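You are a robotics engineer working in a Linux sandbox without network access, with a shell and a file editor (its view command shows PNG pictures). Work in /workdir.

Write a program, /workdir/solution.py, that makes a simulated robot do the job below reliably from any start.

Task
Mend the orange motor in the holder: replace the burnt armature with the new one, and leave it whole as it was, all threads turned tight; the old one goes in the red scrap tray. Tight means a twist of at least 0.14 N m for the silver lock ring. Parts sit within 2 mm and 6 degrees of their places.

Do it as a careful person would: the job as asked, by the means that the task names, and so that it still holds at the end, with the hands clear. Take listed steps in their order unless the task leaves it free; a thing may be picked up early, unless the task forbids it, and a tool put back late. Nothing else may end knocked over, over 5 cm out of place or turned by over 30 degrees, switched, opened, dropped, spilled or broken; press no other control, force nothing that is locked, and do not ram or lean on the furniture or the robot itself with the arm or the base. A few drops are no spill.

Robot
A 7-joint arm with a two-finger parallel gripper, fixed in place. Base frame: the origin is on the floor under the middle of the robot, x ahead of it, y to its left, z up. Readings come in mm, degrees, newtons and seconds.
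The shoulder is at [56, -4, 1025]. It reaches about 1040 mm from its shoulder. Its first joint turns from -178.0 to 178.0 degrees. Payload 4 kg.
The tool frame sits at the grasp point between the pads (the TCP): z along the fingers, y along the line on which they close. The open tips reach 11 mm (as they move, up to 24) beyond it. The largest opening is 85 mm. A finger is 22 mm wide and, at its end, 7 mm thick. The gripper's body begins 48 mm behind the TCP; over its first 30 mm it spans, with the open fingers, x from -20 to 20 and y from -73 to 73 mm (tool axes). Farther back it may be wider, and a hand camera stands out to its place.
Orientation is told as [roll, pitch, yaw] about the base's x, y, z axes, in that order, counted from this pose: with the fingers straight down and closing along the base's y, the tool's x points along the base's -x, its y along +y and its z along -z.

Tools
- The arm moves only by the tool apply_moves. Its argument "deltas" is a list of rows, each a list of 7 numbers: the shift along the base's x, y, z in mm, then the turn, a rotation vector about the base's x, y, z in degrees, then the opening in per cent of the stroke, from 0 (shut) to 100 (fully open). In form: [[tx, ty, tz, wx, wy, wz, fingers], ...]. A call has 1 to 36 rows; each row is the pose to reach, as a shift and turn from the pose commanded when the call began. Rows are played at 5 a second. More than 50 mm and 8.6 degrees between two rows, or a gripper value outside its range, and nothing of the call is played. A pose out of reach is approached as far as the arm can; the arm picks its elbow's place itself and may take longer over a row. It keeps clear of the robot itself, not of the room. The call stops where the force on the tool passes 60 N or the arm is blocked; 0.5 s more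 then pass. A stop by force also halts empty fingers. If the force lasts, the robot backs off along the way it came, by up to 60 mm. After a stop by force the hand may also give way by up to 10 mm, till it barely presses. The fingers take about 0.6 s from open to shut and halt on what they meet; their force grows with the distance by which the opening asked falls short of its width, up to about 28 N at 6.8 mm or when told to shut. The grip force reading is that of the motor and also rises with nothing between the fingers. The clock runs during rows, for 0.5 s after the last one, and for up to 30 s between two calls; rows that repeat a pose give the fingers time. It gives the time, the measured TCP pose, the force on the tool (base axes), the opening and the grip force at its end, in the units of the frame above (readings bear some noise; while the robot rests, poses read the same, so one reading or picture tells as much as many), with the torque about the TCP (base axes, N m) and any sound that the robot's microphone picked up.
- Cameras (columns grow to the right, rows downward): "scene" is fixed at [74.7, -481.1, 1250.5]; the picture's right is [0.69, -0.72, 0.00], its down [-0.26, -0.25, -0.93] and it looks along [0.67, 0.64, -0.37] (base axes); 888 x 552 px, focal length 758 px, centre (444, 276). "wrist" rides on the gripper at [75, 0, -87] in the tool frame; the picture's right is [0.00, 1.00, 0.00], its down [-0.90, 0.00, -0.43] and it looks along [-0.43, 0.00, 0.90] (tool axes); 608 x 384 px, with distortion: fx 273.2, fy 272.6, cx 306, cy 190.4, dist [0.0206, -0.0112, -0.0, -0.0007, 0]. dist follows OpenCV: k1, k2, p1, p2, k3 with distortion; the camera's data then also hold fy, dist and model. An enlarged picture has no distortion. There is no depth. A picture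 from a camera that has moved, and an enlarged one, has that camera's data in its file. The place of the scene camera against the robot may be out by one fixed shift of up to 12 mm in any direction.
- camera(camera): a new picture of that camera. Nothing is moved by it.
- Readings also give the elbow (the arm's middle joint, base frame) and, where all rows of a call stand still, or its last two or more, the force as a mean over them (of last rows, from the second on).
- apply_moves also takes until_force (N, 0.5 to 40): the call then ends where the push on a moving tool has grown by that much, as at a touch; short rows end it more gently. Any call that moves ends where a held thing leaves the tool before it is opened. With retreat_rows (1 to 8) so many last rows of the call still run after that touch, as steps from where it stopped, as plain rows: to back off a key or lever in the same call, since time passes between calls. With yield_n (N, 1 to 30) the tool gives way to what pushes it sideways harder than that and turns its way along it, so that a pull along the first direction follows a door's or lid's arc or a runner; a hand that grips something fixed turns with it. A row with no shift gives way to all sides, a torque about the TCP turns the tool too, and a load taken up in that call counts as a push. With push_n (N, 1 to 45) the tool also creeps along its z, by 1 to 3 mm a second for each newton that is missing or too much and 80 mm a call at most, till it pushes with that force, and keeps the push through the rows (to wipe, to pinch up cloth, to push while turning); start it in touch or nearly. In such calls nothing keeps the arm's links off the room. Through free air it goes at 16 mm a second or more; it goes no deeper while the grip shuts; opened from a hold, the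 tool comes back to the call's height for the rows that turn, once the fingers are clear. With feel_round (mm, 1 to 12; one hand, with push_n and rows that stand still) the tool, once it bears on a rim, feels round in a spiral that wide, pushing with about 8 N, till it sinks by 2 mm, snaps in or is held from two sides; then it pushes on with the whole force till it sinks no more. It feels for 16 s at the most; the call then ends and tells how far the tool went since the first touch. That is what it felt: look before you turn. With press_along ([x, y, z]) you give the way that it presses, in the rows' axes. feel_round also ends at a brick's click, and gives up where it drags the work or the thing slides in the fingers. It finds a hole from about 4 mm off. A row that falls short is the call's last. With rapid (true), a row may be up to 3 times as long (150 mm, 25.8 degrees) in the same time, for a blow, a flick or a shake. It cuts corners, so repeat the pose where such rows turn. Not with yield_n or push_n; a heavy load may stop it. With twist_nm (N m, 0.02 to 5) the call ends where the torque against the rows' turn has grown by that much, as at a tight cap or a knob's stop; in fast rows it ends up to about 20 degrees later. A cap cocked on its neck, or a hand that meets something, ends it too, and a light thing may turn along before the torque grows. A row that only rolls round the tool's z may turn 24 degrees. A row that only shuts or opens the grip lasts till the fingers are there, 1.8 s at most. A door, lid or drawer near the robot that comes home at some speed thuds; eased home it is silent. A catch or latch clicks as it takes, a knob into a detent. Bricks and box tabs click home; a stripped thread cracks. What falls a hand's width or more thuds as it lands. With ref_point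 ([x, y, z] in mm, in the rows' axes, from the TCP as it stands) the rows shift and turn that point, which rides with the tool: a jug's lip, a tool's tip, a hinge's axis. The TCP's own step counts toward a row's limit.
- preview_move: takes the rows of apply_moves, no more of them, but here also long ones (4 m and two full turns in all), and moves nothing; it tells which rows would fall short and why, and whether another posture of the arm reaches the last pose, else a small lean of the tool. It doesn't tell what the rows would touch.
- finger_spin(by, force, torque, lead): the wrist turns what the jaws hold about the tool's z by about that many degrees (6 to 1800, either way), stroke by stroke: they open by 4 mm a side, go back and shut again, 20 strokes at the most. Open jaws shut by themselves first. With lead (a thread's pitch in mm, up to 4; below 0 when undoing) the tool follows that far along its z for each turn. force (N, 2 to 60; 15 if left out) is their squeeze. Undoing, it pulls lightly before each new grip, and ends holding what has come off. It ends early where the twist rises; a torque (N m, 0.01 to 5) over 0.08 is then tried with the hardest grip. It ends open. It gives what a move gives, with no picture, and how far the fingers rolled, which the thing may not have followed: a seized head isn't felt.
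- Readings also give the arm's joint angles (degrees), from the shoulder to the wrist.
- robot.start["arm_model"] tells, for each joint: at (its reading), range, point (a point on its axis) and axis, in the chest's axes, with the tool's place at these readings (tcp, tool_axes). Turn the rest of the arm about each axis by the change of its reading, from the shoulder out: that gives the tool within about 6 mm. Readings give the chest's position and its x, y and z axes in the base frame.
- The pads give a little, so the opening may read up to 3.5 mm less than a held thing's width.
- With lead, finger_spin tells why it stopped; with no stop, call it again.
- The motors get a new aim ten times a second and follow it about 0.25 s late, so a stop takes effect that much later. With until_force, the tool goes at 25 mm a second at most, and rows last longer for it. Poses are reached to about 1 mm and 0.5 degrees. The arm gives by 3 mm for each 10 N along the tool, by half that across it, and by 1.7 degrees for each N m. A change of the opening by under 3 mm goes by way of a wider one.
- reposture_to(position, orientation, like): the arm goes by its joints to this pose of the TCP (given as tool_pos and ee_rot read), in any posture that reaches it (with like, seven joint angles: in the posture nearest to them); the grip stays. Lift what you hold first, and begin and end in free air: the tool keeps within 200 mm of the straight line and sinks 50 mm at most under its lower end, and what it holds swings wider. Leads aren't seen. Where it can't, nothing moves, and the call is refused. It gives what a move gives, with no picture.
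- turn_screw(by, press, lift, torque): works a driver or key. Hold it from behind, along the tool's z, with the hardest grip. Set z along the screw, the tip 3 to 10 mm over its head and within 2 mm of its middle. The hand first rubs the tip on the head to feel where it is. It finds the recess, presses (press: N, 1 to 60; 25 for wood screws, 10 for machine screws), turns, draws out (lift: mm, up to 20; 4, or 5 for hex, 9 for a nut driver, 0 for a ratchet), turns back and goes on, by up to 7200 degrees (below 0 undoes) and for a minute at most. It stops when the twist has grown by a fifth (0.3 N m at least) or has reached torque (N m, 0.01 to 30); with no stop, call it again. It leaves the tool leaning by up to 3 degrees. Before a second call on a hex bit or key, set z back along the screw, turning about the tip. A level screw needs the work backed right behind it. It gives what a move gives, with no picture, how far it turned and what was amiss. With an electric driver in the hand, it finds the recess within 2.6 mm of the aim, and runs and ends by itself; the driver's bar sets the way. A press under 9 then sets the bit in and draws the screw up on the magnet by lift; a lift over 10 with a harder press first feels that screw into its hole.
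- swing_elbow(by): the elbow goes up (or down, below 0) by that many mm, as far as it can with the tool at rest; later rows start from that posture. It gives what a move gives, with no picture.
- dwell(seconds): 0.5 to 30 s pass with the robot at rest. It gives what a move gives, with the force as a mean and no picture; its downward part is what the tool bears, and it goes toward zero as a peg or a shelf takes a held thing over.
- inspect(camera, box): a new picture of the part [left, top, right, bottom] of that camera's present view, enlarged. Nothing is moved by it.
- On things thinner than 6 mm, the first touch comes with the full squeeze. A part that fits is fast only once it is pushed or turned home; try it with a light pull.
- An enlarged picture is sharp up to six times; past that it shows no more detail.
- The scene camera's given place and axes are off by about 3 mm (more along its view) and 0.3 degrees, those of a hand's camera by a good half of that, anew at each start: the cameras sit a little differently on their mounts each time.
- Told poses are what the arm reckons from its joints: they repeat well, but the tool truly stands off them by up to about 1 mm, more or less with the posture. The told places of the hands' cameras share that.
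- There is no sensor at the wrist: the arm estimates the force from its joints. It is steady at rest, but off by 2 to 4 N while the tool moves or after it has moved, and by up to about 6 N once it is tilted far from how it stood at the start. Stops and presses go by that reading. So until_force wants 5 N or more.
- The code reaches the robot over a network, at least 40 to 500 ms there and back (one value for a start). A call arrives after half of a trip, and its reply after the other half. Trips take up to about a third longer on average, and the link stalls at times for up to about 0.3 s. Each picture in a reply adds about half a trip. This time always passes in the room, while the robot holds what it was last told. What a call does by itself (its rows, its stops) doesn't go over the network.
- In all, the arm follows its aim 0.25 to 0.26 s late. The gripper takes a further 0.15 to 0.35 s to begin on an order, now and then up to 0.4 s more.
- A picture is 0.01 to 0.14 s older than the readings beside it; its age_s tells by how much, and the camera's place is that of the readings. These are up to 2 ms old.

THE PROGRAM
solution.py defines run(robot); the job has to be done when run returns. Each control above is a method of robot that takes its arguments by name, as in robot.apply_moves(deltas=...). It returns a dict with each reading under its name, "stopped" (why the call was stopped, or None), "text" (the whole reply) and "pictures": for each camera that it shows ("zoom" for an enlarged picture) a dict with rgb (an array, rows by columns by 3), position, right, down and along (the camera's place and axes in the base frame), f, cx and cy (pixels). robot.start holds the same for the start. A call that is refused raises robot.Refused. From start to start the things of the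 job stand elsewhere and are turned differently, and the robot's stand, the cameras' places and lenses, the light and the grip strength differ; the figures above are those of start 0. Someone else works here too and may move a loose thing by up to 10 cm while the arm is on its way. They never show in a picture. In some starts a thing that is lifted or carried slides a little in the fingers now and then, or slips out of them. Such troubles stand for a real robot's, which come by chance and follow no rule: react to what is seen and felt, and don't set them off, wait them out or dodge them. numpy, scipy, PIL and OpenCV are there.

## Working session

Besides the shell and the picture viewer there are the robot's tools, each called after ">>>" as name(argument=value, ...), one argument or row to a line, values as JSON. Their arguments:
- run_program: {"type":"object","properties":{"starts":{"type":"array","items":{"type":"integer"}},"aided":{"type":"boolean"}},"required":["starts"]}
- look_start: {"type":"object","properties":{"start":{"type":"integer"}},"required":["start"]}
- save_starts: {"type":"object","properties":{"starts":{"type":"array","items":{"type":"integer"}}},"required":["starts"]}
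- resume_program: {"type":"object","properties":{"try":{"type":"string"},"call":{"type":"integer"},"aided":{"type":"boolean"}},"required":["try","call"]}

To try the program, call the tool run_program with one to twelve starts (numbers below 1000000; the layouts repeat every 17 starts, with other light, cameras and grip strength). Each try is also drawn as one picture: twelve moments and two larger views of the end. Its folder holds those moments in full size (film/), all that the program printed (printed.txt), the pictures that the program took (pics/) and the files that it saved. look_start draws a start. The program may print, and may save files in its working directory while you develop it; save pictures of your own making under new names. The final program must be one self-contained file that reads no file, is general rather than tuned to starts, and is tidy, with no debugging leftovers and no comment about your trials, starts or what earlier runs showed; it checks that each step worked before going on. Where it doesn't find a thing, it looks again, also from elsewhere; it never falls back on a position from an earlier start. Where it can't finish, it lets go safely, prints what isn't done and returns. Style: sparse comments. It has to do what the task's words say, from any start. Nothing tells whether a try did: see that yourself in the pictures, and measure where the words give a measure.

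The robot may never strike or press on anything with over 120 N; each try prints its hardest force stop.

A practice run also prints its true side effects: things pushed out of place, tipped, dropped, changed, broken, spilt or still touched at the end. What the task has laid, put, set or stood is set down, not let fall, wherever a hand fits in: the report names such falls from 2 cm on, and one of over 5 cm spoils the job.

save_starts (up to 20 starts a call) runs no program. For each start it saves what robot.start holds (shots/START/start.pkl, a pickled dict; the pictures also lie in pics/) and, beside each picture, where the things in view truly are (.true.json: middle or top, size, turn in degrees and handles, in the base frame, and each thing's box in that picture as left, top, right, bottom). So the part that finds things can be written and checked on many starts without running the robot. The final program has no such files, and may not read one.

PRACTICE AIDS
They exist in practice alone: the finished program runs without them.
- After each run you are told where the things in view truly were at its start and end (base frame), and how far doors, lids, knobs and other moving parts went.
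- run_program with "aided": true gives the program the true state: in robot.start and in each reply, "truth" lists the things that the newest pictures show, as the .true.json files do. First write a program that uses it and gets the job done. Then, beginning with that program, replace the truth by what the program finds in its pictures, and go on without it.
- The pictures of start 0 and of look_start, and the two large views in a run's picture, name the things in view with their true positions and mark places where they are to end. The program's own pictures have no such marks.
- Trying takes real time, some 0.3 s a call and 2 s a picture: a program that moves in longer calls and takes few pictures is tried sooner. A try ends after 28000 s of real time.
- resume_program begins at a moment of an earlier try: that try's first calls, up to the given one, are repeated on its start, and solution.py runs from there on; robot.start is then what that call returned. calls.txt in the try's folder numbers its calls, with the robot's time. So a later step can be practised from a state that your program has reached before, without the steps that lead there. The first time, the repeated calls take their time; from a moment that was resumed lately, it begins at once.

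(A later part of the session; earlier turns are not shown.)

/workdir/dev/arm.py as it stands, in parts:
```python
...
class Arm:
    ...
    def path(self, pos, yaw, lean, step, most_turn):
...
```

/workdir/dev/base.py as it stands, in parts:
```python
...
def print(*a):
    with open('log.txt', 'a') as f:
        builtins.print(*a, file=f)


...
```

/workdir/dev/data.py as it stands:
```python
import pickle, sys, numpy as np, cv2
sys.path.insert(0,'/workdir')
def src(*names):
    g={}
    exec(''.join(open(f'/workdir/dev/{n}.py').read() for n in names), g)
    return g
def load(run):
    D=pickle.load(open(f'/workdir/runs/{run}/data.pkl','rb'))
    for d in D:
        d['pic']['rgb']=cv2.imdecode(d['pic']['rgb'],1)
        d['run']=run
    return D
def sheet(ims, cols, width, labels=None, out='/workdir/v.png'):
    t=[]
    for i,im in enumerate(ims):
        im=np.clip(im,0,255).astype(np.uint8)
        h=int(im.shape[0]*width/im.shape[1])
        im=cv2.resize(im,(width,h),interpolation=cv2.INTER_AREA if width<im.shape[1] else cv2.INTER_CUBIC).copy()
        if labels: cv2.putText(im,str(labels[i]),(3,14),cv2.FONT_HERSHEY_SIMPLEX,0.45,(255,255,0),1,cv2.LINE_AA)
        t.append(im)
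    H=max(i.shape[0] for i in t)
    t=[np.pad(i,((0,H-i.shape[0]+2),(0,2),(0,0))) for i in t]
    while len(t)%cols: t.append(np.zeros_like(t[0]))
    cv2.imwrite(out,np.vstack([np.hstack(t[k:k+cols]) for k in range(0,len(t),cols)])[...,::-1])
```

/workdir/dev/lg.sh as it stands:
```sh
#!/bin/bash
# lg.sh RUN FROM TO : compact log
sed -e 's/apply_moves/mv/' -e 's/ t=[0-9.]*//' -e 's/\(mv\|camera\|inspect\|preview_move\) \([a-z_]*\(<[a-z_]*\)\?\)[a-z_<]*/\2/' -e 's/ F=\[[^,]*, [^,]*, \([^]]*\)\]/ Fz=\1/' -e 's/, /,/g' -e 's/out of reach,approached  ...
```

```bash
cd /workdir && cat dev/fallen.py dev/bench.py; cat dev/drops.sh dev/lg2.sh
```

```text
def attitudes(part, on_motor):
    """Axes for each way in which the part can come to rest."""
    tilts = {SPACER: range(0, 91, 15), PLATE: range(0, 51, 10)}.get(part, range(0, 181, 10))
    if part in ROTORS:
        tilts = range(0, 46, 4) if on_motor else range(54, 127, 12)
    step = 4 if part in ROTORS else tilts.step
    return [Rot.from_euler('yz', [tilt, towards], degrees=True).as_matrix() for tilt in tilts
            for towards in np.linspace(0, 360, 1 + int(360 / step * np.sin(np.radians(tilt))), endpoint=False)]


def fit_fallen(views, part, near, reach, on_motor):
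    """The foot and axis of a part that may lie in any way, on or over the level of near, and how well two views match it."""
    first, half, doubt = views[0], part.height / 2, 0.3 * part.clear
    scale = first.K[0, 0] / first.depth(near)
    coarse, fine = ([Edges(view, max(1.3, blur * scale)) for view in views] for blur in (0.7, 0.25))
    shifts = grid((reach, 1.1), (reach, 1.1)) * scale
    guesses = []
    for axes in attitudes(part, on_motor):
        above = near[2] - part.lowest(-half * axes[:, 2], axes[:, 2])
        points, along = outline(part, -half * axes[:, 2], axes, first.eye - at(near, above))
        for z in (above, above + 15):
            middle = first.on_level(first.project(near), z)
            merit = (coarse[0].match_shifted(middle + points, along, shifts) - doubt).sum(-1)
            middle = first.on_level(first.project(middle) + shifts[merit.argmax()], z)
            line = first.on_level(np.tile(first.project(middle), (16, 1)), z + np.linspace(-3, 12, 16)[:, None] - 5 * (z > above))
            shape, way = outline(part, -half * axes[:, 2], axes, views[1].eye - middle)
            second = (coarse[1].match(line[:, None] + shape, way) - doubt).sum(-1)
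            guesses.append((merit.max() + second.max(), line[second.argmax()], axes))

    def refine(middle, axes):
        for edges in (coarse, fine):
            shapes = [outline(part, -half * UP, np.eye(3), axes.T @ (view.eye - middle)) for view in views]

            def pose(q):
                return middle + q[:3], axes @ Rot.from_rotvec([*q[3:], 0], degrees=True).as_matrix()

            def match(q):
                centre, turned = pose(q)
                return np.concatenate([e.match(centre + points @ turned.T, along @ turned.T) for e, (points, along) in zip(edges, shapes)])

            simplex = np.vstack([np.zeros(5), np.diag([0.6, 0.6, 1.5, 4.0, 4.0])])
            q = minimize(lambda q: -match(q).sum(), np.zeros(5), method='Nelder-Mead', options={'initial_simplex': simplex, 'xatol': 0.05, 'fatol': 0.05}).x
            found, (middle, axes) = match(q), pose(q)
        foot = middle - half * axes[:, 2]
        sunk = max(0.0, near[2] - 2.5 - part.lowest(foot, axes[:, 2]))
        return (found - doubt).sum() - 10 * sunk, foot, axes[:, 2], found.mean()

    kept = []
    for _, middle, axes in sorted(guesses, key=lambda g: -g[0]):
        if len(kept) < 8 and all(axes[:, 2] @ a[:, 2] < 0.9 or gap(middle, m) > 4 for m, a in kept):
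            kept.append((middle, axes))
    return max((refine(*guess) for guess in kept), key=lambda r: r[0])[1:]


def own_colour(view, part, foot, axis):
    """How much of the part's outline, and of a band round it, has the part's colour."""
    points, _ = outline(part, foot, Rot.align_vectors([axis], [UP])[0].as_matrix(), view.eye)
    corners = cv2.convexHull(np.round(view.project(points)).astype(np.int32))
    inside = cv2.fillConvexPoly(np.zeros(view.rgb.shape[:2], np.uint8), corners, 1) > 0
    away = cv2.distanceTransform((~inside).astype(np.uint8), cv2.DIST_L2, 3) * view.depth(foot) / view.K[0, 0]
    own = coloured(view.rgb, part.colour)
    return [own[mask].sum() / (mask.sum() + 1) for mask in (inside, (away > 1) & (away < 5))]


def identify(views, part, near, reach, on_motor):
    """The foot and axis of the part, if these two views show it."""
    foot, axis, match = fit_fallen(views, part, near, reach, on_motor)
    inside, around = max(own_colour(view, part, foot, axis) for view in views)
    if match < (0.8 if part in ROTORS else 0.7) * part.clear or inside < {NEW: 0.1, SPACER: 0.55}.get(part, 0.28):
        return None
    if part is SPACER and around > 0.45:
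        return None
    if part is PLATE:
        # The disc looks alike from both sides, but for the towers.
        middle = views[0].project(foot + axis * part.waist + grid((9, 1.0), (9, 1.0)) @ views[0].axes[:2])
        towers = np.mean(coloured(views[0].sample(middle), 'brass')) > 0.08
        if towers != (axis @ (views[0].eye - foot) > 0):
            foot, axis = foot + 2 * part.waist * axis, -axis
    if part in ROTORS and abs(axis[2]) < 0.1:
        level = at(heading(bearing(axis)), 0)
        foot, axis = foot + (axis - level) * part.height / 2, level
    return foot, axis


def changed(plan, before):
    """The cells of a plan that look different in an earlier one."""
    now, old = (cv2.blur(np.dstack([0.5 * np.log(p.rgb[..., 1] + 5), *hues(p.rgb)]), (3, 3)) for p in (plan, before))
    near = np.ones((7, 7))
    return (np.maximum(now - cv2.dilate(old, near), cv2.erode(old, near) - now).max(-1) > 0.16) | ~before.seen


def standing_lean(axis):
    """The lean of the hand at which a part with this axis in the tool frame is upright."""
    return np.degrees(np.arctan2(axis[0], -axis[2]))


def resting_lean(part, axis):
    """The lean for setting it down: near enough to upright to settle so, or else, like any armature, on its side."""
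    wanted = standing_lean(axis)
    lean = np.clip(wanted, *LEANS)
    if part in ROTORS or abs(wanted - lean) > 45 and part not in (PLATE, RING):
        return np.clip(wanted - np.copysign(90, wanted), *LEANS)
    return lean


def side_grip(part, foot, axis, yaw, lean, waist, width):
    """The tool's position for a grip on a fallen part that keeps the tips off the bench, now and when it is set down."""
    R = posture(yaw, lean)
    later = R @ posture(yaw, resting_lean(part, R.T @ axis)).T @ UP
    across, deep = (grid((9, 0.5), (6, 0.5)) + [0, 8]).T
    tips = foot + axis * waist - across[:, None] * R[:, 0] + deep[:, None] * R[:, 2]
    corners = tips + np.array([-11, 11])[:, None, None] * R[:, 0]
    merit = np.minimum(np.minimum(11 - abs(across), deep), 6) + 0.05 * deep
    merit += 6 * np.minimum(corners[..., 2].min(0) - part.lowest(foot, axis) - 1.3, 0)
    merit += 0.7 * np.minimum((corners @ later).min(0) - part.lowest(foot, axis, later) - (5 if part is PLATE else 1), 0)
    if axis[2] > -0.6 and waist != CORE:
        merit += 3 * np.minimum(((corners - foot) @ axis).min(0) - min(part.tips, waist - 3), 0)
    return tips[merit.argmax()] - tip_reach(width) * R[:, 2], merit.max()


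def motor_guesses(view):
    """Places where the scene picture shows a bell-sized blue patch, those with orange under them first."""
    found = []
    for centre, box, _ in blobs(coloured(view.rgb, 'blue'), 12):
        p = view.on_level(centre, USUAL_BENCH + 93)
        size = box[2] * view.depth(p) / view.K[0, 0] / 30
        if view.depth(p) > 200 and 300 < gap(p, SHOULDER) < 850 and 0.5 < size < 2:
            front = bearing(view.eye - p)
            can = [at(p[:2] + 17.5 * heading(front + a), USUAL_BENCH + h) for a in range(-70, 71, 10) for h in range(56, 72, 3)]
            r, b = hues(view.sample(view.project(can)))
            found.append((2 * min(np.mean(r - b > 0.9), 0.3) - abs(np.log(size)), p[:2]))
    return [xy for score, xy in sorted(found, key=lambda f: -f[0])]


def bells_from_above(view):
    """Pixels of the round, bell-sized blue patches."""
    out = []
    for centre, box, mask in blobs(spread(coloured(view.rgb, 'blue'), 1), 60):
        size = box[2:4] * view.depth(view.on_level(centre, USUAL_BENCH + 98)) / view.K[0, 0]
        if np.all((size > 24) & (size < 48)):
            out.append(box[:2] + (box[2:4] - 1) / 2)
    return out


def wood_colour(view, centre, z):
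    plan = Plan(view, centre, z, 200, 4.0)
    rgb = plan.rgb[plan.seen & (plan.pixels[..., 1] < ABOVE_FINGERS)]
    r, b = hues(rgb)
    rgb = rgb[(r > 0.02) & (r < 0.4) & (b < -0.08) & (b > -0.55)]
    if len(rgb) < 200:
        raise Trouble('the bench top is not to be seen')
    return np.median(rgb[rgb[:, 1] > np.percentile(rgb[:, 1], 30)], axis=0)


def find_tray(view, centre, bench):
    """The middle of the red tray and the heading of its long side."""
    plan = Plan(view, centre, bench + TRAY_RIM, 450, 1.5)
    for _, _, mask in blobs(shrink(spread(coloured(plan.rgb, 'red') & plan.seen, 2), 2), 2500):
        middle, (a, b), angle = cv2.minAreaRect(np.argwhere(shrink(mask, 2))[:, ::-1].astype(np.float32))
        long, short = (max(a, b) + 5) * plan.cell, (min(a, b) + 5) * plan.cell
        if abs(long - 135) < 16 and abs(short - 100) < 16:
            return plan.place(middle), angle + 90 * (b > a)
    return None


def bare(rgb, light):
    """Cells of a plan that show plain wood, away from any sharp edge."""
    shade = np.log(cv2.GaussianBlur(rgb[..., 1], (0, 0), 1.0) + 5)
    return coloured(rgb, 'wood', light) & (np.hypot(*np.gradient(shade)) < 0.05)


def cover(view, plan, posts, bench):
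    """The cells of a plan that these (xy, radius, height) posts hide from the view."""
    mask = np.zeros(plan.seen.shape, np.uint8)
    for xy, radius, height in posts:
        rims = [at(xy + (radius + 4) * heading(a), bench + h) for a in range(0, 360, 20) for h in (0, height + 4)]
        cells = (view.on_level(view.project(rims), plan.z)[:, :2] - plan.origin) / plan.cell
        cv2.fillConvexPoly(mask, cv2.convexHull(np.round(cells).astype(np.int32)), 1)
    return mask > 0


def copper_spots(views, centre, bench):
    """Places where both views show an armature's worth of copper at the height of one standing in its block."""
    plans = [Plan(v, centre, bench + BLOCK_FOOT + 45, 300, 1.5) for v in views]
    both = np.all([spread(coloured(p.rgb, 'copper') & p.seen, 1) for p in plans], axis=0)
    found = [(box[4], plans[0].place(c)) for c, box, _ in blobs(both, 30) if max(box[2:4]) * plans[0].cell < 40]
    return [xy for size, xy in sorted(found, key=lambda f: -f[0]) if gap(xy, centre) > 45]


class BenchMap:
    """How far each place on the bench is from clutter, and from the tall leaflet."""

    def __init__(self, views, centre, bench):
        self.bench = bench
        plans = [Plan(v, centre, bench, 420, 2.0) for v in views]
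        self.plan = plans[0]
        wood, white = False, True
        for view, p in zip(views, plans):
            seen, light = p.seen & (p.pixels[..., 1] < ABOVE_FINGERS), wood_colour(view, centre, bench)[1]
            rgb = cv2.blur(p.rgb, (2, 2))
            wood = wood | bare(rgb, light) & seen
            white = white & (coloured(rgb, 'pale', light) | ~seen)
        self.top = spread(hull(max(blobs(shrink(wood, 2)), key=lambda b: b[1][4])[2]), 3)
        self.wood = wood & self.top
        tall = np.zeros(wood.shape, bool)
        for _, _, mask in blobs(shrink(white & ~wood & self.top & self.plan.seen, 2), 1000):
            # What lies behind the leaflet is not seen, and counts as part of it.
            cells = np.argwhere(mask)[:, ::-1]
            corners = cv2.convexHull(np.vstack([cells, 4 * cells - 3 * (len(mask) // 2)]).astype(np.int32))
            tall |= cv2.fillConvexPoly(np.zeros(mask.shape, np.uint8), corners, 1) > 0
        self.tall, self.edge = self.distances(spread(tall, 2)), self.distances(~self.top)
        self.leave_out([])

    def leave_out(self, known):
        """Takes the (xy, radius) discs of known things out of the clutter."""
        clutter = self.top & ~self.wood
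        for xy, radius in known:
            clutter &= np.linalg.norm(self.plan.xy - xy, axis=-1) > radius
        self.clutter = self.distances(spread(shrink(clutter, 1), 1))

    def distances(self, mask):
        outside, inside = (cv2.distanceTransform(m.astype(np.uint8), cv2.DIST_L2, 5).clip(0, 500) for m in (~mask, mask))
        return (outside - inside) * self.plan.cell

    def look_up(self, table, xy):
        k = np.clip(np.round((np.asarray(xy)[..., :2] - self.plan.origin) / self.plan.cell).astype(int), 0, len(table) - 1)
        return table[k[..., 1], k[..., 0]]

    def is_open(self, xy):
        return self.look_up(self.edge, xy) > 5 and self.look_up(self.tall, xy) > 5

    def leaflet_room(self, points, radius=0.0):
        return np.maximum(self.look_up(self.tall, points) - radius, points[..., 2] - self.bench - 275)

    def room(self, points, posts):
        """The least distance of these points from all that stands on the bench; posts are (xy, radius, height)."""
        height = points[..., 2] - self.bench
        room = np.minimum(np.maximum(self.look_up(self.clutter, points), height - 28), self.leaflet_room(points))
        for xy, radius, top in posts:
            room = np.minimum(room, np.maximum(np.linalg.norm(points[..., :2] - xy, axis=-1) - radius, height - top))
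        return room.min(-1)
#!/bin/bash
for d in /workdir/runs/$1_start*; do echo "--- ${d##*start} $(tail -n 3 $d/log.txt | grep -c '^DONE') $(grep -h 'Trouble:\|Error\|Slipped:' $d/log.txt | head -1)"; grep -E "=====|identify.*\[\[|heard|left the tool|leant on|blocked|take_fallen<.*TOUCH|MOVED (leaflet|tray|block)" $d/log.txt | grep -v "^0 \|^[1-9] t=" | sed -e 's/ F=\[[^]]*\]//' -e 's/ q=\[[^]]*\]//' -e 's/ rot=\[[^]]*\]//' -e 's/ t=[0-9.]*//' -e 's/apply_moves //' -e "s/'//g" -e 's/, /,/g' | cut -c1-${2:-170}; done
#!/bin/bash
# key lines only
/workdir/dev/lg.sh $1 ${2:-0} ${3:-9999} 400 | grep -v "would fall short" | sed -e 's/ q=\[[^]]*\]//' -e 's/ Fz=[-0-9.]*//' | grep -E "=====|MOVED|!!|identify|fit_held|lower_to \[|take_fallen<|free_spot|FAILED|Trouble|clues|DONE|bare.*False|fit_outline|see_in_motor \[" | sed -e 's/rot=\[[^,]*,/rot=[/' | cut -c1-${4:-170}
```

```bash
cd /workdir && dev/drops.sh 032; grep -n "DROP" runs/032_start53/log.txt; tail -n 60 runs/032_start53/log.txt | cut -c1-220
```

```text
--- 51 1 
===== DROP brush plate [remove,take_from_motor,rise,move] [0.02,-0.09,124.42]
===== DROP burnt armature [discard,scrap,travel,move] [-15.07,-173.74,166.73]
146 travel<scrap<discard [burnt armature] pos=[712.6,-97.0,926.8] w=16.0 HELD burnt armature [83.9,-17.1,151.5] tilt 90 MOVED tray [717.0,-132.0,772.0] yaw -93.0 tilt 0
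   > identify [burnt armature] [[717.69,113.42,799.89],[0.32,-0.19,0.93]]
165 close_on<take_fallen<recover<discard [burnt armature] pos=[720.6,112.2,861.3] w=35.3 !! stopped in row 22: TOUCH
   > identify [burnt armature] [[717.81,113.39,800.61],[0.32,-0.19,0.93]]
   > identify [burnt armature] [[736.53,102.64,807.48],[-0.02,0.06,1.0]]
204 close_on<take_fallen<recover<discard [burnt armature] pos=[733.9,104.9,862.7] w=35.3 !! stopped in row 21: TOUCH
   > identify [burnt armature] [[736.92,111.74,801.75],[-0.03,-0.06,1.0]]
   > identify [burnt armature] [[717.85,113.46,800.22],[0.32,-0.2,0.93]]
254 close_on<take_fallen<recover<discard [burnt armature] pos=[720.4,111.9,860.6] w=35.6 !! stopped in row 22: TOUCH
   > identify [burnt armature] [[736.8,111.64,800.28],[-0.03,-0.06,1.0]]
   > identify [burnt armature] [[731.46,98.97,813.56],[0.06,0.11,0.99]]
298 close_on<take_fallen<recover<discard [burnt armature] pos=[730.4,106.0,863.6] w=34.7 !! stopped in row 21: TOUCH
   > identify [burnt armature] [[734.62,100.7,820.14],[0.02,0.09,1.0]]
--- 52 1 
===== DROP lock ring [undo_ring,move] [0.21,0.32,130.33]
===== DROP burnt armature [discard,scrap,travel,move] [-5.97,-62.44,166.77]
149 travel<scrap<discard [burnt armature] pos=[571.2,-89.0,926.7] w=15.2 !! heard: thud HELD burnt armature [-96.4,23.8,155.8] tilt 92 MOVED spacer [488.0,-19.0,764.0] ya
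   > identify [burnt armature] [[520.57,-35.92,769.38],[-0.99,-0.16,0.0]]
165 close_on<take_fallen<recover<discard [burnt armature] pos=[492.6,-40.4,792.4] w=35.6 !! stopped in row 11: TOUCH
   > identify [burnt armature] [[520.32,-35.95,768.98],[-0.99,-0.16,0.0]]
192 scrap<discard [burnt armature] pos=[558.6,-246.5,789.4] w=22.9 MOVED burnt armature [568.0,-228.0,775.0] yaw -9.0 tilt 92 MOVED tray [569.0,-231.0,772.0] yaw -93.0 ti
   > identify [spacer] [[487.63,-20.0,761.27],[0.02,-0.0,1.0]]
--- 53 0 <run_path>.Trouble: the brush plate cannot be fitted
===== DROP brush plate [remove,park,travel,move] [39.94,-56.03,148.83]
   > identify [brush plate] [[625.78,43.85,757.71],[0.0,0.04,1.0]]
===== DROP new armature [install,take_from_bench,move] [25.9,-97.76,91.08]
--- 56 0 <run_path>.Trouble: the brush plate cannot be fitted
===== DROP brush plate [remove,park,travel,move] [69.15,-145.39,148.85]
   > identify [brush plate] [[652.56,-89.56,758.92],[-0.04,-0.05,1.0]]
===== DROP new armature [install,fit_in,move] [-0.8,-0.73,158.02]
   > identify [new armature] [[571.56,50.68,814.98],[0.37,0.23,0.9]]
--- 58 0 <run_path>.Trouble: the new armature is not to be found
===== DROP burnt armature [discard,scrap,move] [-16.88,-203.03,166.8]
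142 scrap<discard [burnt armature] pos=[663.4,-97.2,926.7] w=15.1 !! heard: thud HELD burnt armature [-110.0,5.3,95.8] tilt 64
   > identify [burnt armature] [[663.33,-110.95,766.69],[-0.08,0.88,0.46]]
   > identify [burnt armature] [[655.59,-58.42,792.42],[0.17,-0.87,-0.46]]
169 close_on<take_fallen<recover<discard [burnt armature] pos=[665.7,-109.6,788.6] w=19.9 !! stopped in row 14: TOUCH
   > identify [burnt armature] [[663.92,-111.66,765.55],[-0.08,0.89,0.45]]
   > identify [burnt armature] [[664.18,-111.15,766.73],[-0.08,0.88,0.46]]
   > identify [burnt armature] [[656.18,-58.36,794.28],[0.16,-0.86,-0.48]]
===== DROP new armature [install,fit_in,travel,move] [34.41,-35.35,167.05]
239 travel<fit_in<install [new armature] pos=[691.7,93.6,927.0] w=15.1 !! heard: thud HELD new armature [55.3,47.8,136.1] tilt 90 MOVED block [751.0,33.0,770.0] yaw -110.
--- 59 0 <run_path>.Trouble: the brush plate cannot be fitted
===== DROP brush plate [remove,park,travel,move] [71.99,-120.0,148.23]
118 travel<park<remove [brush plate] pos=[720.5,-145.4,907.3] w=30.7 !! heard: thud HELD brush plate [-25.4,-28.6,142.4] tilt 0
   > identify [brush plate] [[704.31,-111.99,757.92],[0.02,0.04,1.0]]
===== DROP new armature [install,take_from_bench,move] [54.16,-75.82,86.9]
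--- 65 1 
===== DROP brush plate [remove,park,travel,move] [-69.86,-70.0,148.23]
120 travel<park<remove [brush plate] pos=[511.1,-64.4,907.8] w=30.9 !! heard: thud HELD brush plate [-0.1,-0.4,142.8] tilt 0
   > identify [brush plate] [[511.88,-63.42,759.8],[0.03,-0.01,1.0]]
===== DROP new armature [install,take_from_bench,move] [83.65,-41.71,94.99]
--- 67 1 
===== DROP burnt armature [discard,scrap,travel,move] [-17.98,-210.86,166.95]
139 travel<scrap<discard [burnt armature] pos=[609.3,-240.1,926.1] w=15.2 !! heard: thud HELD burnt armature [-37.8,-1.5,145.0] tilt 68
   > identify [burnt armature] [[636.85,2.64,809.93],[-0.02,0.07,1.0]]
160 close_on<take_fallen<recover<discard [burnt armature] pos=[631.9,4.8,863.6] w=35.2 !! stopped in row 20: TOUCH
   > identify [burnt armature] [[607.34,-243.75,767.57],[-0.12,-0.9,0.42]]
   > identify [burnt armature] [[606.97,-244.1,766.6],[-0.11,-0.9,0.43]]
===== DROP new armature [install,take_from_bench,move] [-66.05,-57.21,94.93]
156:===== DROP brush plate ['remove', 'park', 'travel', 'move'] [39.94, -56.03, 148.83]
227:===== DROP new armature ['install', 'take_from_bench', 'move'] [25.9, -97.76, 91.08]
260 t= inspect see_on_bench<take_from_bench<install [brush plate]
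   > fit_outline ['brush plate'] [[625.93, 43.55, 759.77], 0.77]
   > tower_heading [] 110.0
261 t=648.4 apply_moves take_from_bench<install [brush plate] pos=[625.7, 43.5, 808.0] rot=[0.0, 0.2, -159.0] F=[3.6, -1.9, 1.1] w=38.5 q=[16, 49, 22, 79, -21, 56, 32]
262 t= inspect see_on_bench<take_from_bench<install [brush plate]
   > fit_outline ['brush plate'] [[626.08, 43.62, 759.77], 0.7]
   > tower_heading [] 110.0
263 t=650.8 apply_moves take_from_bench<install [brush plate] pos=[625.8, 43.6, 803.8] rot=[0.0, 0.1, -160.2] F=[3.1, -0.6, 1.1] w=38.5 q=[16, 50, 22, 79, -21, 55, 31]
264 t=652.6 apply_moves close_on<take_from_bench<install [brush plate] pos=[626.2, 43.3, 802.6] rot=[0.1, 0.1, -160.2] F=[2.3, 0.6, 2.5] w=38.5 q=[16, 50, 22, 79, -21, 55, 31] !! stopped in row 4: TOUCH
265 t=655.6 apply_moves rise<travel<overlook<survey<take_from_bench<install [brush plate] pos=[625.8, 43.2, 915.0] rot=[0.0, 0.2, -160.2] F=[4.2, -0.9, 0.5] w=38.5 q=[17, 42, 24, 72, -17, 69, 27]
266 t=658.6 apply_moves travel<overlook<survey<take_from_bench<install [brush plate] pos=[449.0, 98.0, 1051.4] rot=[0.0, 25.0, -168.3] F=[1.4, -1.8, -0.1] w=84.8 q=[39, -4, 22, 115, 5, 44, -7]
267 t= camera overlook<survey<take_from_bench<install [brush plate]
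268 t=661.9 apply_moves travel<overlook<survey<take_from_bench<install [brush plate] pos=[475.7, -29.1, 1051.3] rot=[0.0, 24.9, -168.2] F=[2.6, 0.1, 0.5] w=84.8 q=[28, -1, 39, 112, -12, 46, 29]
269 t= camera overlook<survey<take_from_bench<install [brush plate]
   > choose_grasp ['brush plate'] [200.0, -24]
270 t=666.2 apply_moves travel<take_from_bench<install [brush plate] pos=[635.2, 46.6, 914.3] rot=[0.2, -23.9, -160.4] F=[3.1, 1.3, -0.3] w=39.3 q=[13, 66, 31, 25, -20, 114, 21]
271 t= inspect see_on_bench<take_from_bench<install [brush plate]
   > fit_outline ['brush plate'] [[626.08, 43.92, 759.77], 0.74]
   > tower_heading [] 110.0
272 t=670.3 apply_moves take_from_bench<install [brush plate] pos=[634.8, 47.3, 809.0] rot=[0.2, -23.8, -160.4] F=[1.3, 0.2, -0.1] w=39.3 q=[16, 71, 32, 36, -22, 100, 23]
273 t= inspect see_on_bench<take_from_bench<install [brush plate]
   > fit_outline ['brush plate'] [[626.38, 43.92, 759.77], 0.59]
   > tower_heading [] 111.0
274 t=672.7 apply_moves take_from_bench<install [brush plate] pos=[635.9, 47.1, 804.9] rot=[0.0, -24.0, -158.9] F=[0.6, -0.2, 1.3] w=39.3 q=[16, 71, 32, 36, -21, 100, 24]
275 t=674.9 apply_moves close_on<take_from_bench<install [brush plate] pos=[636.1, 47.5, 798.2] rot=[0.3, -23.9, -159.0] F=[1.7, 1.3, 0.7] w=39.3 q=[16, 72, 32, 36, -21, 99, 24] !! stopped in row 6: TOUCH
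276 t=678.1 apply_moves rise<travel<overlook<survey<take_from_bench<install [brush plate] pos=[635.6, 47.1, 915.8] rot=[-0.1, -24.0, -158.8] F=[3.0, 0.8, 3.1] w=39.3 q=[13, 67, 31, 24, -19, 115, 22]
277 t=681.7 apply_moves travel<overlook<survey<take_from_bench<install [brush plate] pos=[449.5, 98.9, 1052.2] rot=[-0.1, 25.0, -168.3] F=[1.3, -0.8, 1.3] w=85.3 q=[51, -5, 34, 115, 7, 44, -9]
278 t= camera overlook<survey<take_from_bench<install [brush plate]
279 t=684.9 apply_moves travel<overlook<survey<take_from_bench<install [brush plate] pos=[475.4, -29.3, 1051.9] rot=[0.0, 25.0, -168.3] F=[3.5, -0.8, -0.8] w=85.3 q=[42, -2, 53, 112, -10, 46, 28]
280 t= camera overlook<survey<take_from_bench<install [brush plate]
281 t=689.6 reposture_to survey<take_from_bench<install [brush plate] pos=[475.7, -29.3, 1052.0] rot=[0.1, 24.9, -168.2] F=[2.1, -2.1, -0.5] w=85.3 q=[4, 0, 15, 112, -13, 46, 30]
   > choose_grasp ['brush plate'] [201.0, -24]
282 t=693.3 apply_moves travel<take_from_bench<install [brush plate] pos=[635.1, 47.1, 914.9] rot=[0.0, -23.7, -159.2] F=[1.3, 1.2, 1.0] w=38.5 q=[10, 66, 13, 25, -5, 113, 18]
283 t= inspect see_on_bench<take_from_bench<install [brush plate]
   > fit_outline ['brush plate'] [[626.23, 43.85, 759.77], 0.77]
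   > tower_heading [] 111.0
284 t=697.4 apply_moves take_from_bench<install [brush plate] pos=[634.7, 47.6, 808.8] rot=[0.0, -23.9, -159.2] F=[1.9, 0.1, 0.9] w=38.5 q=[11, 69, 12, 36, -5, 98, 17]
285 t= inspect see_on_bench<take_from_bench<install [brush plate]
   > fit_outline ['brush plate'] [[626.83, 44.07, 759.77], 0.58]
   > tower_heading [] 111.0
286 t=700.0 apply_moves take_from_bench<install [brush plate] pos=[635.4, 47.7, 805.1] rot=[0.0, -23.9, -159.2] F=[0.6, 0.8, 2.3] w=38.5 q=[11, 70, 12, 36, -5, 98, 17]
287 t=702.3 apply_moves close_on<take_from_bench<install [brush plate] pos=[636.4, 47.8, 797.4] rot=[0.0, -23.9, -159.2] F=[1.3, 0.8, 2.6] w=38.5 q=[11, 70, 12, 35, -5, 98, 17] !! stopped in row 6: TOUCH
288 t=705.4 apply_moves rise<travel<overlook<survey<take_from_bench<install [brush plate] pos=[636.3, 47.3, 914.4] rot=[0.0, -23.8, -159.2] F=[2.9, 1.8, 1.1] w=38.5 q=[10, 66, 12, 24, -4, 114, 18]
289 t=708.9 apply_moves travel<overlook<survey<take_from_bench<install [brush plate] pos=[449.7, 98.3, 1051.5] rot=[0.2, 25.1, -168.2] F=[1.4, 0.2, 0.0] w=85.3 q=[23, -3, 8, 114, 3, 44, -6]
290 t= camera overlook<survey<take_from_bench<install [brush plate]
291 t=712.1 apply_moves travel<overlook<survey<take_from_bench<install [brush plate] pos=[475.9, -29.2, 1052.0] rot=[0.2, 25.1, -168.2] F=[2.7, 0.0, 0.0] w=85.3 q=[12, -1, 24, 112, -12, 46, 30]
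292 t= camera overlook<survey<take_from_bench<install [brush plate]
FAILED Traceback (most recent call last):
  File "solution.py", line 1602, in run
    globals().get('dev_main', Job.mend)(job, todo)
    ~~~~~~~~~~~~~~~~~~~~~~~~~~~~~~~~~~~^^^^^^^^^^^
  File "solution.py", line 1454, in mend
    step()
    ~~~~^^
  File "solution.py", line 1432, in install
    raise Trouble(f'the {part.name} cannot be fitted')
<run_path>.Trouble: the brush plate cannot be fitted

293 t= camera  [brush plate]
294 t=715.5 apply_moves back_off [brush plate] pos=[475.9, -29.1, 1052.0] rot=[0.2, 25.1, -168.2] F=[2.7, 0.2, 0.3] w=85.3 q=[12, -1, 24, 112, -12, 46, 30]
```

```bash
cd /workdir && dev/lg.sh 032_start58 236 400 260 | sed -e 's/ q=\[[^]]*\]//' | grep -v "travel<\|^[0-9]* *camera\|overlook" | head -70; cat dev/t_one.py; cat dev/dbg.py
```

```text
236 close_on<take_from_bench [new armature] pos=[749.1,34.6,839.4] rot=[-0.1,-0.1,-176.7] Fz=-0.4 w=7.7
237 take_from_bench<install [new armature] pos=[748.6,34.9,859.6] rot=[-0.1,0.0,-176.8] Fz=-2.2 w=7.7 HELD new armature [-0.6,-0.1,36.6] tilt 0
238 rise<travel [new armature] pos=[748.4,34.4,926.4] rot=[-0.1,-0.1,-176.8] Fz=-1.5 w=7.7 HELD new armature [-0.4,0.4,36.4] tilt 0
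===== DROP new armature ['install','fit_in','travel','move'] [34.41,-35.35,167.05]
241 see_in_motor<install [new armature]
   > fit_outline ['new armature'] [[680.88,106.34,796.57],0.21]
243 see_in_motor<install [new armature]
   > fit_outline ['new armature'] [[680.73,105.97,797.17],0.22]
   > see_in_motor ['new armature'] None
   > clues ['new armature'] [[680.28,105.74,802.37],[669.28,-117.26,760.37],[670.78,-117.26,760.37],[778.78,57.24,760.37],[781.78,48.24,760.37]]
249 examine<search [new armature]
250 examine<search [new armature] pos=[633.2,142.7,916.0] rot=[0.0,11.9,-170.1] Fz=-0.9 w=39.6
251 examine<search [new armature]
   > fit_fallen ['new armature'] [[683.14,111.0,805.98],[0.04,-0.06,1.0],0.38]
   > identify ['new armature'] None
253 examine<search [new armature]
254 examine<search [new armature] pos=[638.2,-65.2,915.7] rot=[-0.1,11.9,169.5] Fz=-0.9 w=39.6
255 examine<search [new armature]
   > fit_fallen ['new armature'] [[662.07,-150.92,773.67],[0.07,0.99,0.1],0.52]
   > identify ['new armature'] None
257 examine<search [new armature]
258 examine<search [new armature] pos=[735.1,98.3,915.6] rot=[0.0,11.7,-175.0] Fz=-0.6 w=39.6
259 examine<search [new armature]
   > fit_fallen ['new armature'] [[798.24,29.1,801.65],[-0.91,0.36,-0.23],0.23]
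   > identify ['new armature'] None
   > clues ['new armature'] [[680.28,105.74,802.37],[712.28,111.74,760.37],[704.28,128.74,760.37],[715.78,-90.76,760.37],[714.28,-81.26,760.37]]
265 examine<search [new armature]
266 examine<search [new armature] pos=[665.5,148.8,915.5] rot=[0.2,11.8,-170.0] Fz=-1.6 w=40.3
267 examine<search [new armature]
   > fit_fallen ['new armature'] [[714.96,134.2,802.64],[-0.06,-0.81,-0.59],0.24]
   > identify ['new armature'] None
269 examine<search [new armature]
270 examine<search [new armature] pos=[673.7,76.4,915.6] rot=[0.2,11.8,-168.5] Fz=-1.3 w=40.3
271 examine<search [new armature]
   > fit_fallen ['new armature'] [[752.32,129.75,775.33],[-0.96,0.25,-0.14],0.21]
   > identify ['new armature'] None
273 examine<search [new armature]
274 examine<search [new armature] pos=[682.3,-40.4,916.0] rot=[0.0,12.1,172.6] Fz=-0.6 w=40.3
275 examine<search [new armature]
   > fit_fallen ['new armature'] [[728.89,-132.26,818.54],[-0.2,0.68,-0.71],0.21]
   > identify ['new armature'] None
   > clues ['new armature'] [[680.28,105.74,802.37],[755.28,91.24,760.37],[661.78,-196.76,760.37],[685.28,135.24,760.37],[662.28,-194.26,760.37],[854.28,24.74,760.37],[668.78,-113.26,760.37],[669.78,-110.26,760.37],[846.78,34.74,760.37],[621.28,-167.26,760.37]
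281 examine<search [new armature]
282 examine<search [new armature] pos=[709.3,130.3,915.4] rot=[0.1,12.2,-172.3] Fz=-1.1 w=40.1
283 examine<search [new armature]
   > fit_fallen ['new armature'] [[705.43,97.89,780.41],[0.89,-0.42,-0.17],0.15]
   > identify ['new armature'] None
285 examine<search [new armature]
286 examine<search [new armature] pos=[637.5,-141.2,915.9] rot=[-0.1,12.1,162.3] Fz=-1.3 w=40.1
287 examine<search [new armature]
   > fit_fallen ['new armature'] [[685.86,-197.61,806.28],[-0.76,0.04,-0.64],0.21]
   > identify ['new armature'] None
289 examine<search [new armature]
290 examine<search [new armature] pos=[655.9,82.3,916.0] rot=[0.0,12.0,-167.5] Fz=-0.8 w=40.1
291 examine<search [new armature]
   > fit_fallen ['new armature'] [[724.43,139.79,784.28],[-0.93,0.24,-0.26],0.24]
   > identify ['new armature'] None
293 examine<search [new armature]
294 examine<search [new armature] pos=[812.7,68.9,916.4] rot=[0.1,11.8,-177.8] Fz=-1.1 w=40.1
295 examine<search [new armature]
   > fit_fallen ['new armature'] [[893.41,35.83,816.14],[-0.52,-0.58,-0.62],0.16]
   > identify ['new armature'] None
297 examine<search [new armature]
298 examine<search [new armature] pos=[595.5,-112.9,916.0] rot=[0.1,12.0,163.7] Fz=-0.9 w=40.1
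299 examine<search [new armature]
   > fit_fallen ['new armature'] [[633.35,-131.05,813.02],[-0.28,-0.83,-0.49],0.17]
   > identify ['new armature'] None
FAILED Traceback (most recent call last):
  File "solution.py",line 1602,in run
    globals().get('dev_main',Job.mend)(job,todo)
import sys,time; sys.path.insert(0,'/workdir/dev')
from data import *
g=src('head','arm','view','fit','parts','edges','fallen','bench','calib','job'); globals().update(g)
PARTS={p.name:p for p in (RING,BELL,SPACER,PLATE,NEW,BURNT)}
run,a,b,name,level=sys.argv[1],int(sys.argv[2]),int(sys.argv[3]),sys.argv[4],float(sys.argv[5])
d=[x for x in load(run) if x['n'] in (a,b)]; part=PARTS[name]
V=[View(x['pic'],x['mount'],x['gains']) for x in d]
h,w=V[0].rgb.shape[:2]
near=V[0].on_level(np.array([w/2,h/2]),d[0]['bench']+10); near[2]=d[0]['bench']
if level: near=at(d[0]['motor'],d[0]['bench']+level)
t=time.time(); foot,axis,m=fit_fallen(V,part,near,20,level>0)
print('mid',(foot+axis*part.height/2).round(1),'tilt',np.degrees(np.arccos(axis[2])).round(),'head',bearing(axis).round(),'share',round(m/part.clear,2),[np.round(own_colour(v,part,foot,axis),2) for v in V],d[1]['truth'].get(name),round(time.time()-t))
ims=[]
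for v in V:
    im=v.rgb.copy()
    for p in v.project(outline(part,foot,Rot.align_vectors([axis],[UP])[0].as_matrix(),v.eye)[0]): cv2.circle(im,tuple(int(x) for x in p),2,(255,255,0),-1)
    ims.append(im)
sheet(ims,2,600)


import builtins, pickle, traceback, sys
TRUTH, DATA, STATE, SNAP = {}, [], {}, {}
KEYS = {'silver lock ring': 'lock ring', 'blue end bell': 'end bell', 'cream shaft spacer': 'spacer', 'green brush plate': 'brush plate',
        'burnt armature': 'burnt armature', 'new armature': 'new armature', 'red scrap tray': 'tray', 'beech block': 'block', 'motor leaflet': 'leaflet'}
PARTS = {p.name: p for p in (RING, BELL, SPACER, PLATE, NEW, BURNT)}


def short(x):
    if isinstance(x, (np.ndarray, float)):
        return np.round(x, 2).tolist()
    if isinstance(x, (tuple, list)):
        return [short(y) for y in x]
    return x.name if isinstance(x, Part) else x if isinstance(x, (str, int, bool, dict, np.generic, type(None))) else '_'


def log(*a):
    with open('log.txt', 'a') as f:
        builtins.print(*[short(x) for x in a], file=f)


def traced(f, name):
    def inner(*a, **k):
        out = f(*a, **k)
        log('   >', name, [x for x in a if isinstance(x, Part)], out)
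        return out
    return inner


def snapshot(job):
    return dict(motor=job.motor, bench=job.bench, mount=job.mount, gains=job.gains, tray=job.tray, block=job.block, foot=job.foot, axis=job.axis,
                plate_turn=job.plate_turn, plate_heading=job.plate_heading, held=job.held and job.held.name,
                places={p.name: xy for p, xy in job.places.items()}, todo=len(STATE['todo']), grip=job.arm.grip)


class Spy:
    def __init__(self, robot):
        self._r, self.start, self.Refused, self.n = robot, robot.start, robot.Refused, 0
        if 'wrist' not in (self.start.get('pictures') or {}):
            self.start = dict(self.start, pictures=robot.camera(camera='wrist')['pictures'])
        self.note('start', {}, robot.start)

    def note(self, name, kw, r):
        job = STATE.get('job')
        frames = []
        f = sys._getframe()
        while f:
            if isinstance(f.f_locals.get('self'), Job) and f.f_code.co_name not in ('inner', 'mend', 'move', 'zoom', 'close_up', 'look'):
                frames.append(f.f_code.co_name)
                if isinstance(f.f_locals.get('part'), Part):
                    STATE['part'] = f.f_locals['part'].name
            f = f.f_back
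        where = '<'.join(frames)
        moved = []
        for t in r.get('truth', []):
            k = KEYS.get(t['name'])
            if k and 'centre' in t:
                old = TRUTH.get(k)
                if old is None or np.abs(np.subtract(old['centre'], t['centre'])).max() > 1.5 or abs(old.get('tilt', 0) - t.get('tilt', 0)) > 2:
                    moved.append(k)
                TRUTH[k] = t
        held = job.held.name if job and job.held else None
        line = f"{self.n} t={r.get('clock', '')} {name} {where} [{STATE.get('part')}]"
        if name == 'preview_move':
            line += ' ' + r['text'].replace('\n', ' | ')[:300]
        elif 'tool_pos' in r and name not in ('camera', 'inspect'):
            line += f" pos={r['tool_pos']} rot={r['ee_rot']} F={r['contact_force']} w={r['width']} q={[round(q) for q in r['joint angles']]}"
            skip = ('chest', 'elbow', 'joint', 'clock', 'tool_pos', 'ee_rot', 'contact_force', 'wrist_torque', 'width', 'grip_force', 'mean force')
            extra = ' | '.join(l for l in r['text'].splitlines() if not l.startswith(skip))
            extra = extra.replace("the force on the tool changed by as much as was asked; the commanded pose now lies on the row's line, as far along as the tool got", 'TOUCH')
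            if extra:
                line += ' !! ' + extra
            if held in TRUTH and any(KEYS.get(t['name']) == held for t in r.get('truth', [])):
                R = Rot.from_euler('xyz', r['ee_rot'], degrees=True).as_matrix() @ DOWN
                line += f" HELD {held} {np.round(R.T @ (np.array(TRUTH[held]['centre']) - r['tool_pos']), 1).tolist()} tilt {TRUTH[held].get('tilt')}"
        for k in moved:
            if k != held:
                line += f" MOVED {k} {TRUTH[k]['centre']} yaw {TRUTH[k].get('yaw')} tilt {TRUTH[k].get('tilt')}"
        log(line)
        if job:
            SNAP[self.n] = snapshot(job)
        if name in ('camera', 'inspect') and job:
            pic = dict(next(iter(r['pictures'].values())))
            pic['rgb'] = cv2.imencode('.png', np.asarray(pic['rgb'], np.uint8))[1]
            DATA.append(dict(snapshot(job), n=self.n, where=where, pic=pic, truth=dict(TRUTH), pos=job.arm.pos, R=job.arm.R, width=job.arm.width,
                             part=STATE.get('part')))

    def __getattr__(self, name):
        def call(**kw):
            r = getattr(self._r, name)(**kw)
            self.n += 1
            self.note(name, kw, r)
            return r
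        return call


for _n in ('fit_outline', 'tower_heading', 'solve_mount', 'fit_fallen', 'identify'):
    globals()[_n] = traced(globals()[_n], _n)
for _n in ('see_in_motor', 'lower_to', 'grip_depth', 'free_spot', 'spot_is_bare', 'choose_grasp', 'burnt_is_in_tray', 'clues', 'best_reachable'):
    setattr(Job, _n, traced(getattr(Job, _n), _n))
_detour = Job.detour


def _logged_detour(self, *a):
    via = _detour(self, *a)
    if via is not None:
        log('   > detour', via)
    return via


Job.detour = _logged_detour
_fit_held = fit_held


def fit_held(view, part, foot, axes, pivot, higher):
    f, a, m = _fit_held(view, part, foot, axes, pivot, higher)
    log('   > fit_held', part, 'shift', axes.T @ (f - foot), 'pitch', float(np.degrees(np.arcsin(axes[:, 0] @ a[:, 2]))), 'match', m / part.clear)
    return f, a, m


def run(robot):
    job = STATE['job'] = Job(Spy(robot))
    todo = STATE['todo'] = job.steps()
    try:
        globals().get('dev_main', Job.mend)(job, todo)
        log('DONE')
    except Exception:
        log('FAILED', traceback.format_exc()[-900:])
        print('FAILED', traceback.format_exc()[-200:])
        try:
            job.look()
            job.back_off()
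        except Exception:
            log(traceback.format_exc()[-300:])
    pickle.dump(DATA, open('data.pkl', 'wb'))
    pickle.dump(SNAP, open('snap.pkl', 'wb'))
```

```bash
cd /workdir && cat dev/data.py dev/view.py; python3 - <<'E'
import sys; sys.path.insert(0,'dev')
from data import *
d=load('032_start58')
ims=[x['pic']['rgb'] for x in d if x['n'] in (245,247,257,259,281,283)]
print([(x['n'],x['where']) for x in d if 240<x['n']<265])
print(d[-1]['truth']['new armature'], d[-1]['truth']['block'])
sheet(ims,3,500)
E
```

```text
import pickle, sys, numpy as np, cv2
sys.path.insert(0,'/workdir')
def src(*names):
    g={}
    exec(''.join(open(f'/workdir/dev/{n}.py').read() for n in names), g)
    return g
def load(run):
    D=pickle.load(open(f'/workdir/runs/{run}/data.pkl','rb'))
    for d in D:
        d['pic']['rgb']=cv2.imdecode(d['pic']['rgb'],1)
        d['run']=run
    return D
def sheet(ims, cols, width, labels=None, out='/workdir/v.png'):
    t=[]
    for i,im in enumerate(ims):
        im=np.clip(im,0,255).astype(np.uint8)
        h=int(im.shape[0]*width/im.shape[1])
        im=cv2.resize(im,(width,h),interpolation=cv2.INTER_AREA if width<im.shape[1] else cv2.INTER_CUBIC).copy()
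        if labels: cv2.putText(im,str(labels[i]),(3,14),cv2.FONT_HERSHEY_SIMPLEX,0.45,(255,255,0),1,cv2.LINE_AA)
        t.append(im)
    H=max(i.shape[0] for i in t)
    t=[np.pad(i,((0,H-i.shape[0]+2),(0,2),(0,0))) for i in t]
    while len(t)%cols: t.append(np.zeros_like(t[0]))
    cv2.imwrite(out,np.vstack([np.hstack(t[k:k+cols]) for k in range(0,len(t),cols)])[...,::-1])


def remount(pic, mount):
    """The camera's place and axes, corrected by a shift along the tool's axes and a turn about its own."""
    axes = np.array([pic['right'], pic['down'], pic['along']], float)
    return pic['position'] + axes.T @ EYE_AXES @ mount[:3], Rot.from_rotvec(mount[3:], degrees=True).as_matrix() @ axes


class View:
    """A picture with its camera."""

    def __init__(self, pic, mount=np.zeros(6), gains=1.0):
        self.pic = pic
        self.rgb = np.asarray(pic['rgb'], np.float32) * np.asarray(gains, np.float32)
        self.eye, self.axes = remount(pic, mount)
        self.K = np.array([[pic['f'], 0, pic['cx']], [0, pic.get('fy', pic['f']), pic['cy']], [0, 0, 1]], float)
        self.dist = np.array(pic.get('dist', np.zeros(5)), float)

    def depth(self, points):
        return (np.asarray(points, float) - self.eye) @ self.axes[2]

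    def project(self, points):
        v = (np.asarray(points, float) - self.eye) @ self.axes.T
        z = np.maximum(v[..., 2], 1e-3)
        x, y = np.clip(v[..., 0] / z, -2, 2), np.clip(v[..., 1] / z, -2, 2)
        k1, k2, p1, p2, k3 = self.dist
        r2 = x * x + y * y
        radial = 1 + r2 * (k1 + r2 * (k2 + r2 * k3))
        xd = x * radial + 2 * p1 * x * y + p2 * (r2 + 2 * x * x)
        yd = y * radial + 2 * p2 * x * y + p1 * (r2 + 2 * y * y)
        return np.stack([self.K[0, 0] * xd + self.K[0, 2], self.K[1, 1] * yd + self.K[1, 2]], -1) - 0.5

    def on_level(self, pixels, z):
        """Where the rays through these pixels meet the level z."""
        px = np.asarray(pixels, float) + 0.5
        xy = cv2.undistortPoints(px.reshape(-1, 1, 2), self.K, self.dist).reshape(px.shape)
        ray = np.concatenate([xy, np.ones(xy.shape[:-1] + (1,))], -1) @ self.axes
        return self.eye + ray * ((z - self.eye[2]) / ray[..., 2:])

    def sample(self, pixels, image=None):
        px = np.asarray(pixels, np.float32)
        image = self.rgb if image is None else image
        grid = px.reshape(-1, px.shape[-2] if px.ndim > 1 else 1, 2)
        out = cv2.remap(image, grid, None, cv2.INTER_LINEAR, borderMode=cv2.BORDER_CONSTANT, borderValue=0)
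        return out.reshape(px.shape[:-1] + image.shape[2:])

    def inside(self, pixels, margin=0):
        h, w = self.rgb.shape[:2]
        return np.all((pixels >= margin) & (pixels <= np.array([w, h]) - 1 - margin), -1)
[(241, 'see_in_motor<install'), (243, 'see_in_motor<install'), (245, 'overlook<survey<search<recover<install'), (247, 'overlook<survey<search<recover<install'), (249, 'examine<search<recover<install'), (251, 'examine<search<recover<install'), (253, 'examine<search<recover<install'), (255, 'examine<search<recover<install'), (257, 'examine<search<recover<install'), (259, 'examine<search<recover<install'), (261, 'overlook<search<recover<install'), (263, 'overlook<search<recover<install')]
{'name': 'new armature', 'centre': [754.0, 55.0, 791.0], 'size': [23.0, 23.0, 73.0], 'yaw': -110.0, 'tilt': 90, 'foot_top_z': [778.0, 805.0]} {'name': 'beech block', 'centre': [751.0, 33.0, 770.0], 'size': [48.0, 48.0, 20.0], 'yaw': -110.0, 'tilt': 0, 'foot_top_z': [760.0, 780.0]}
```

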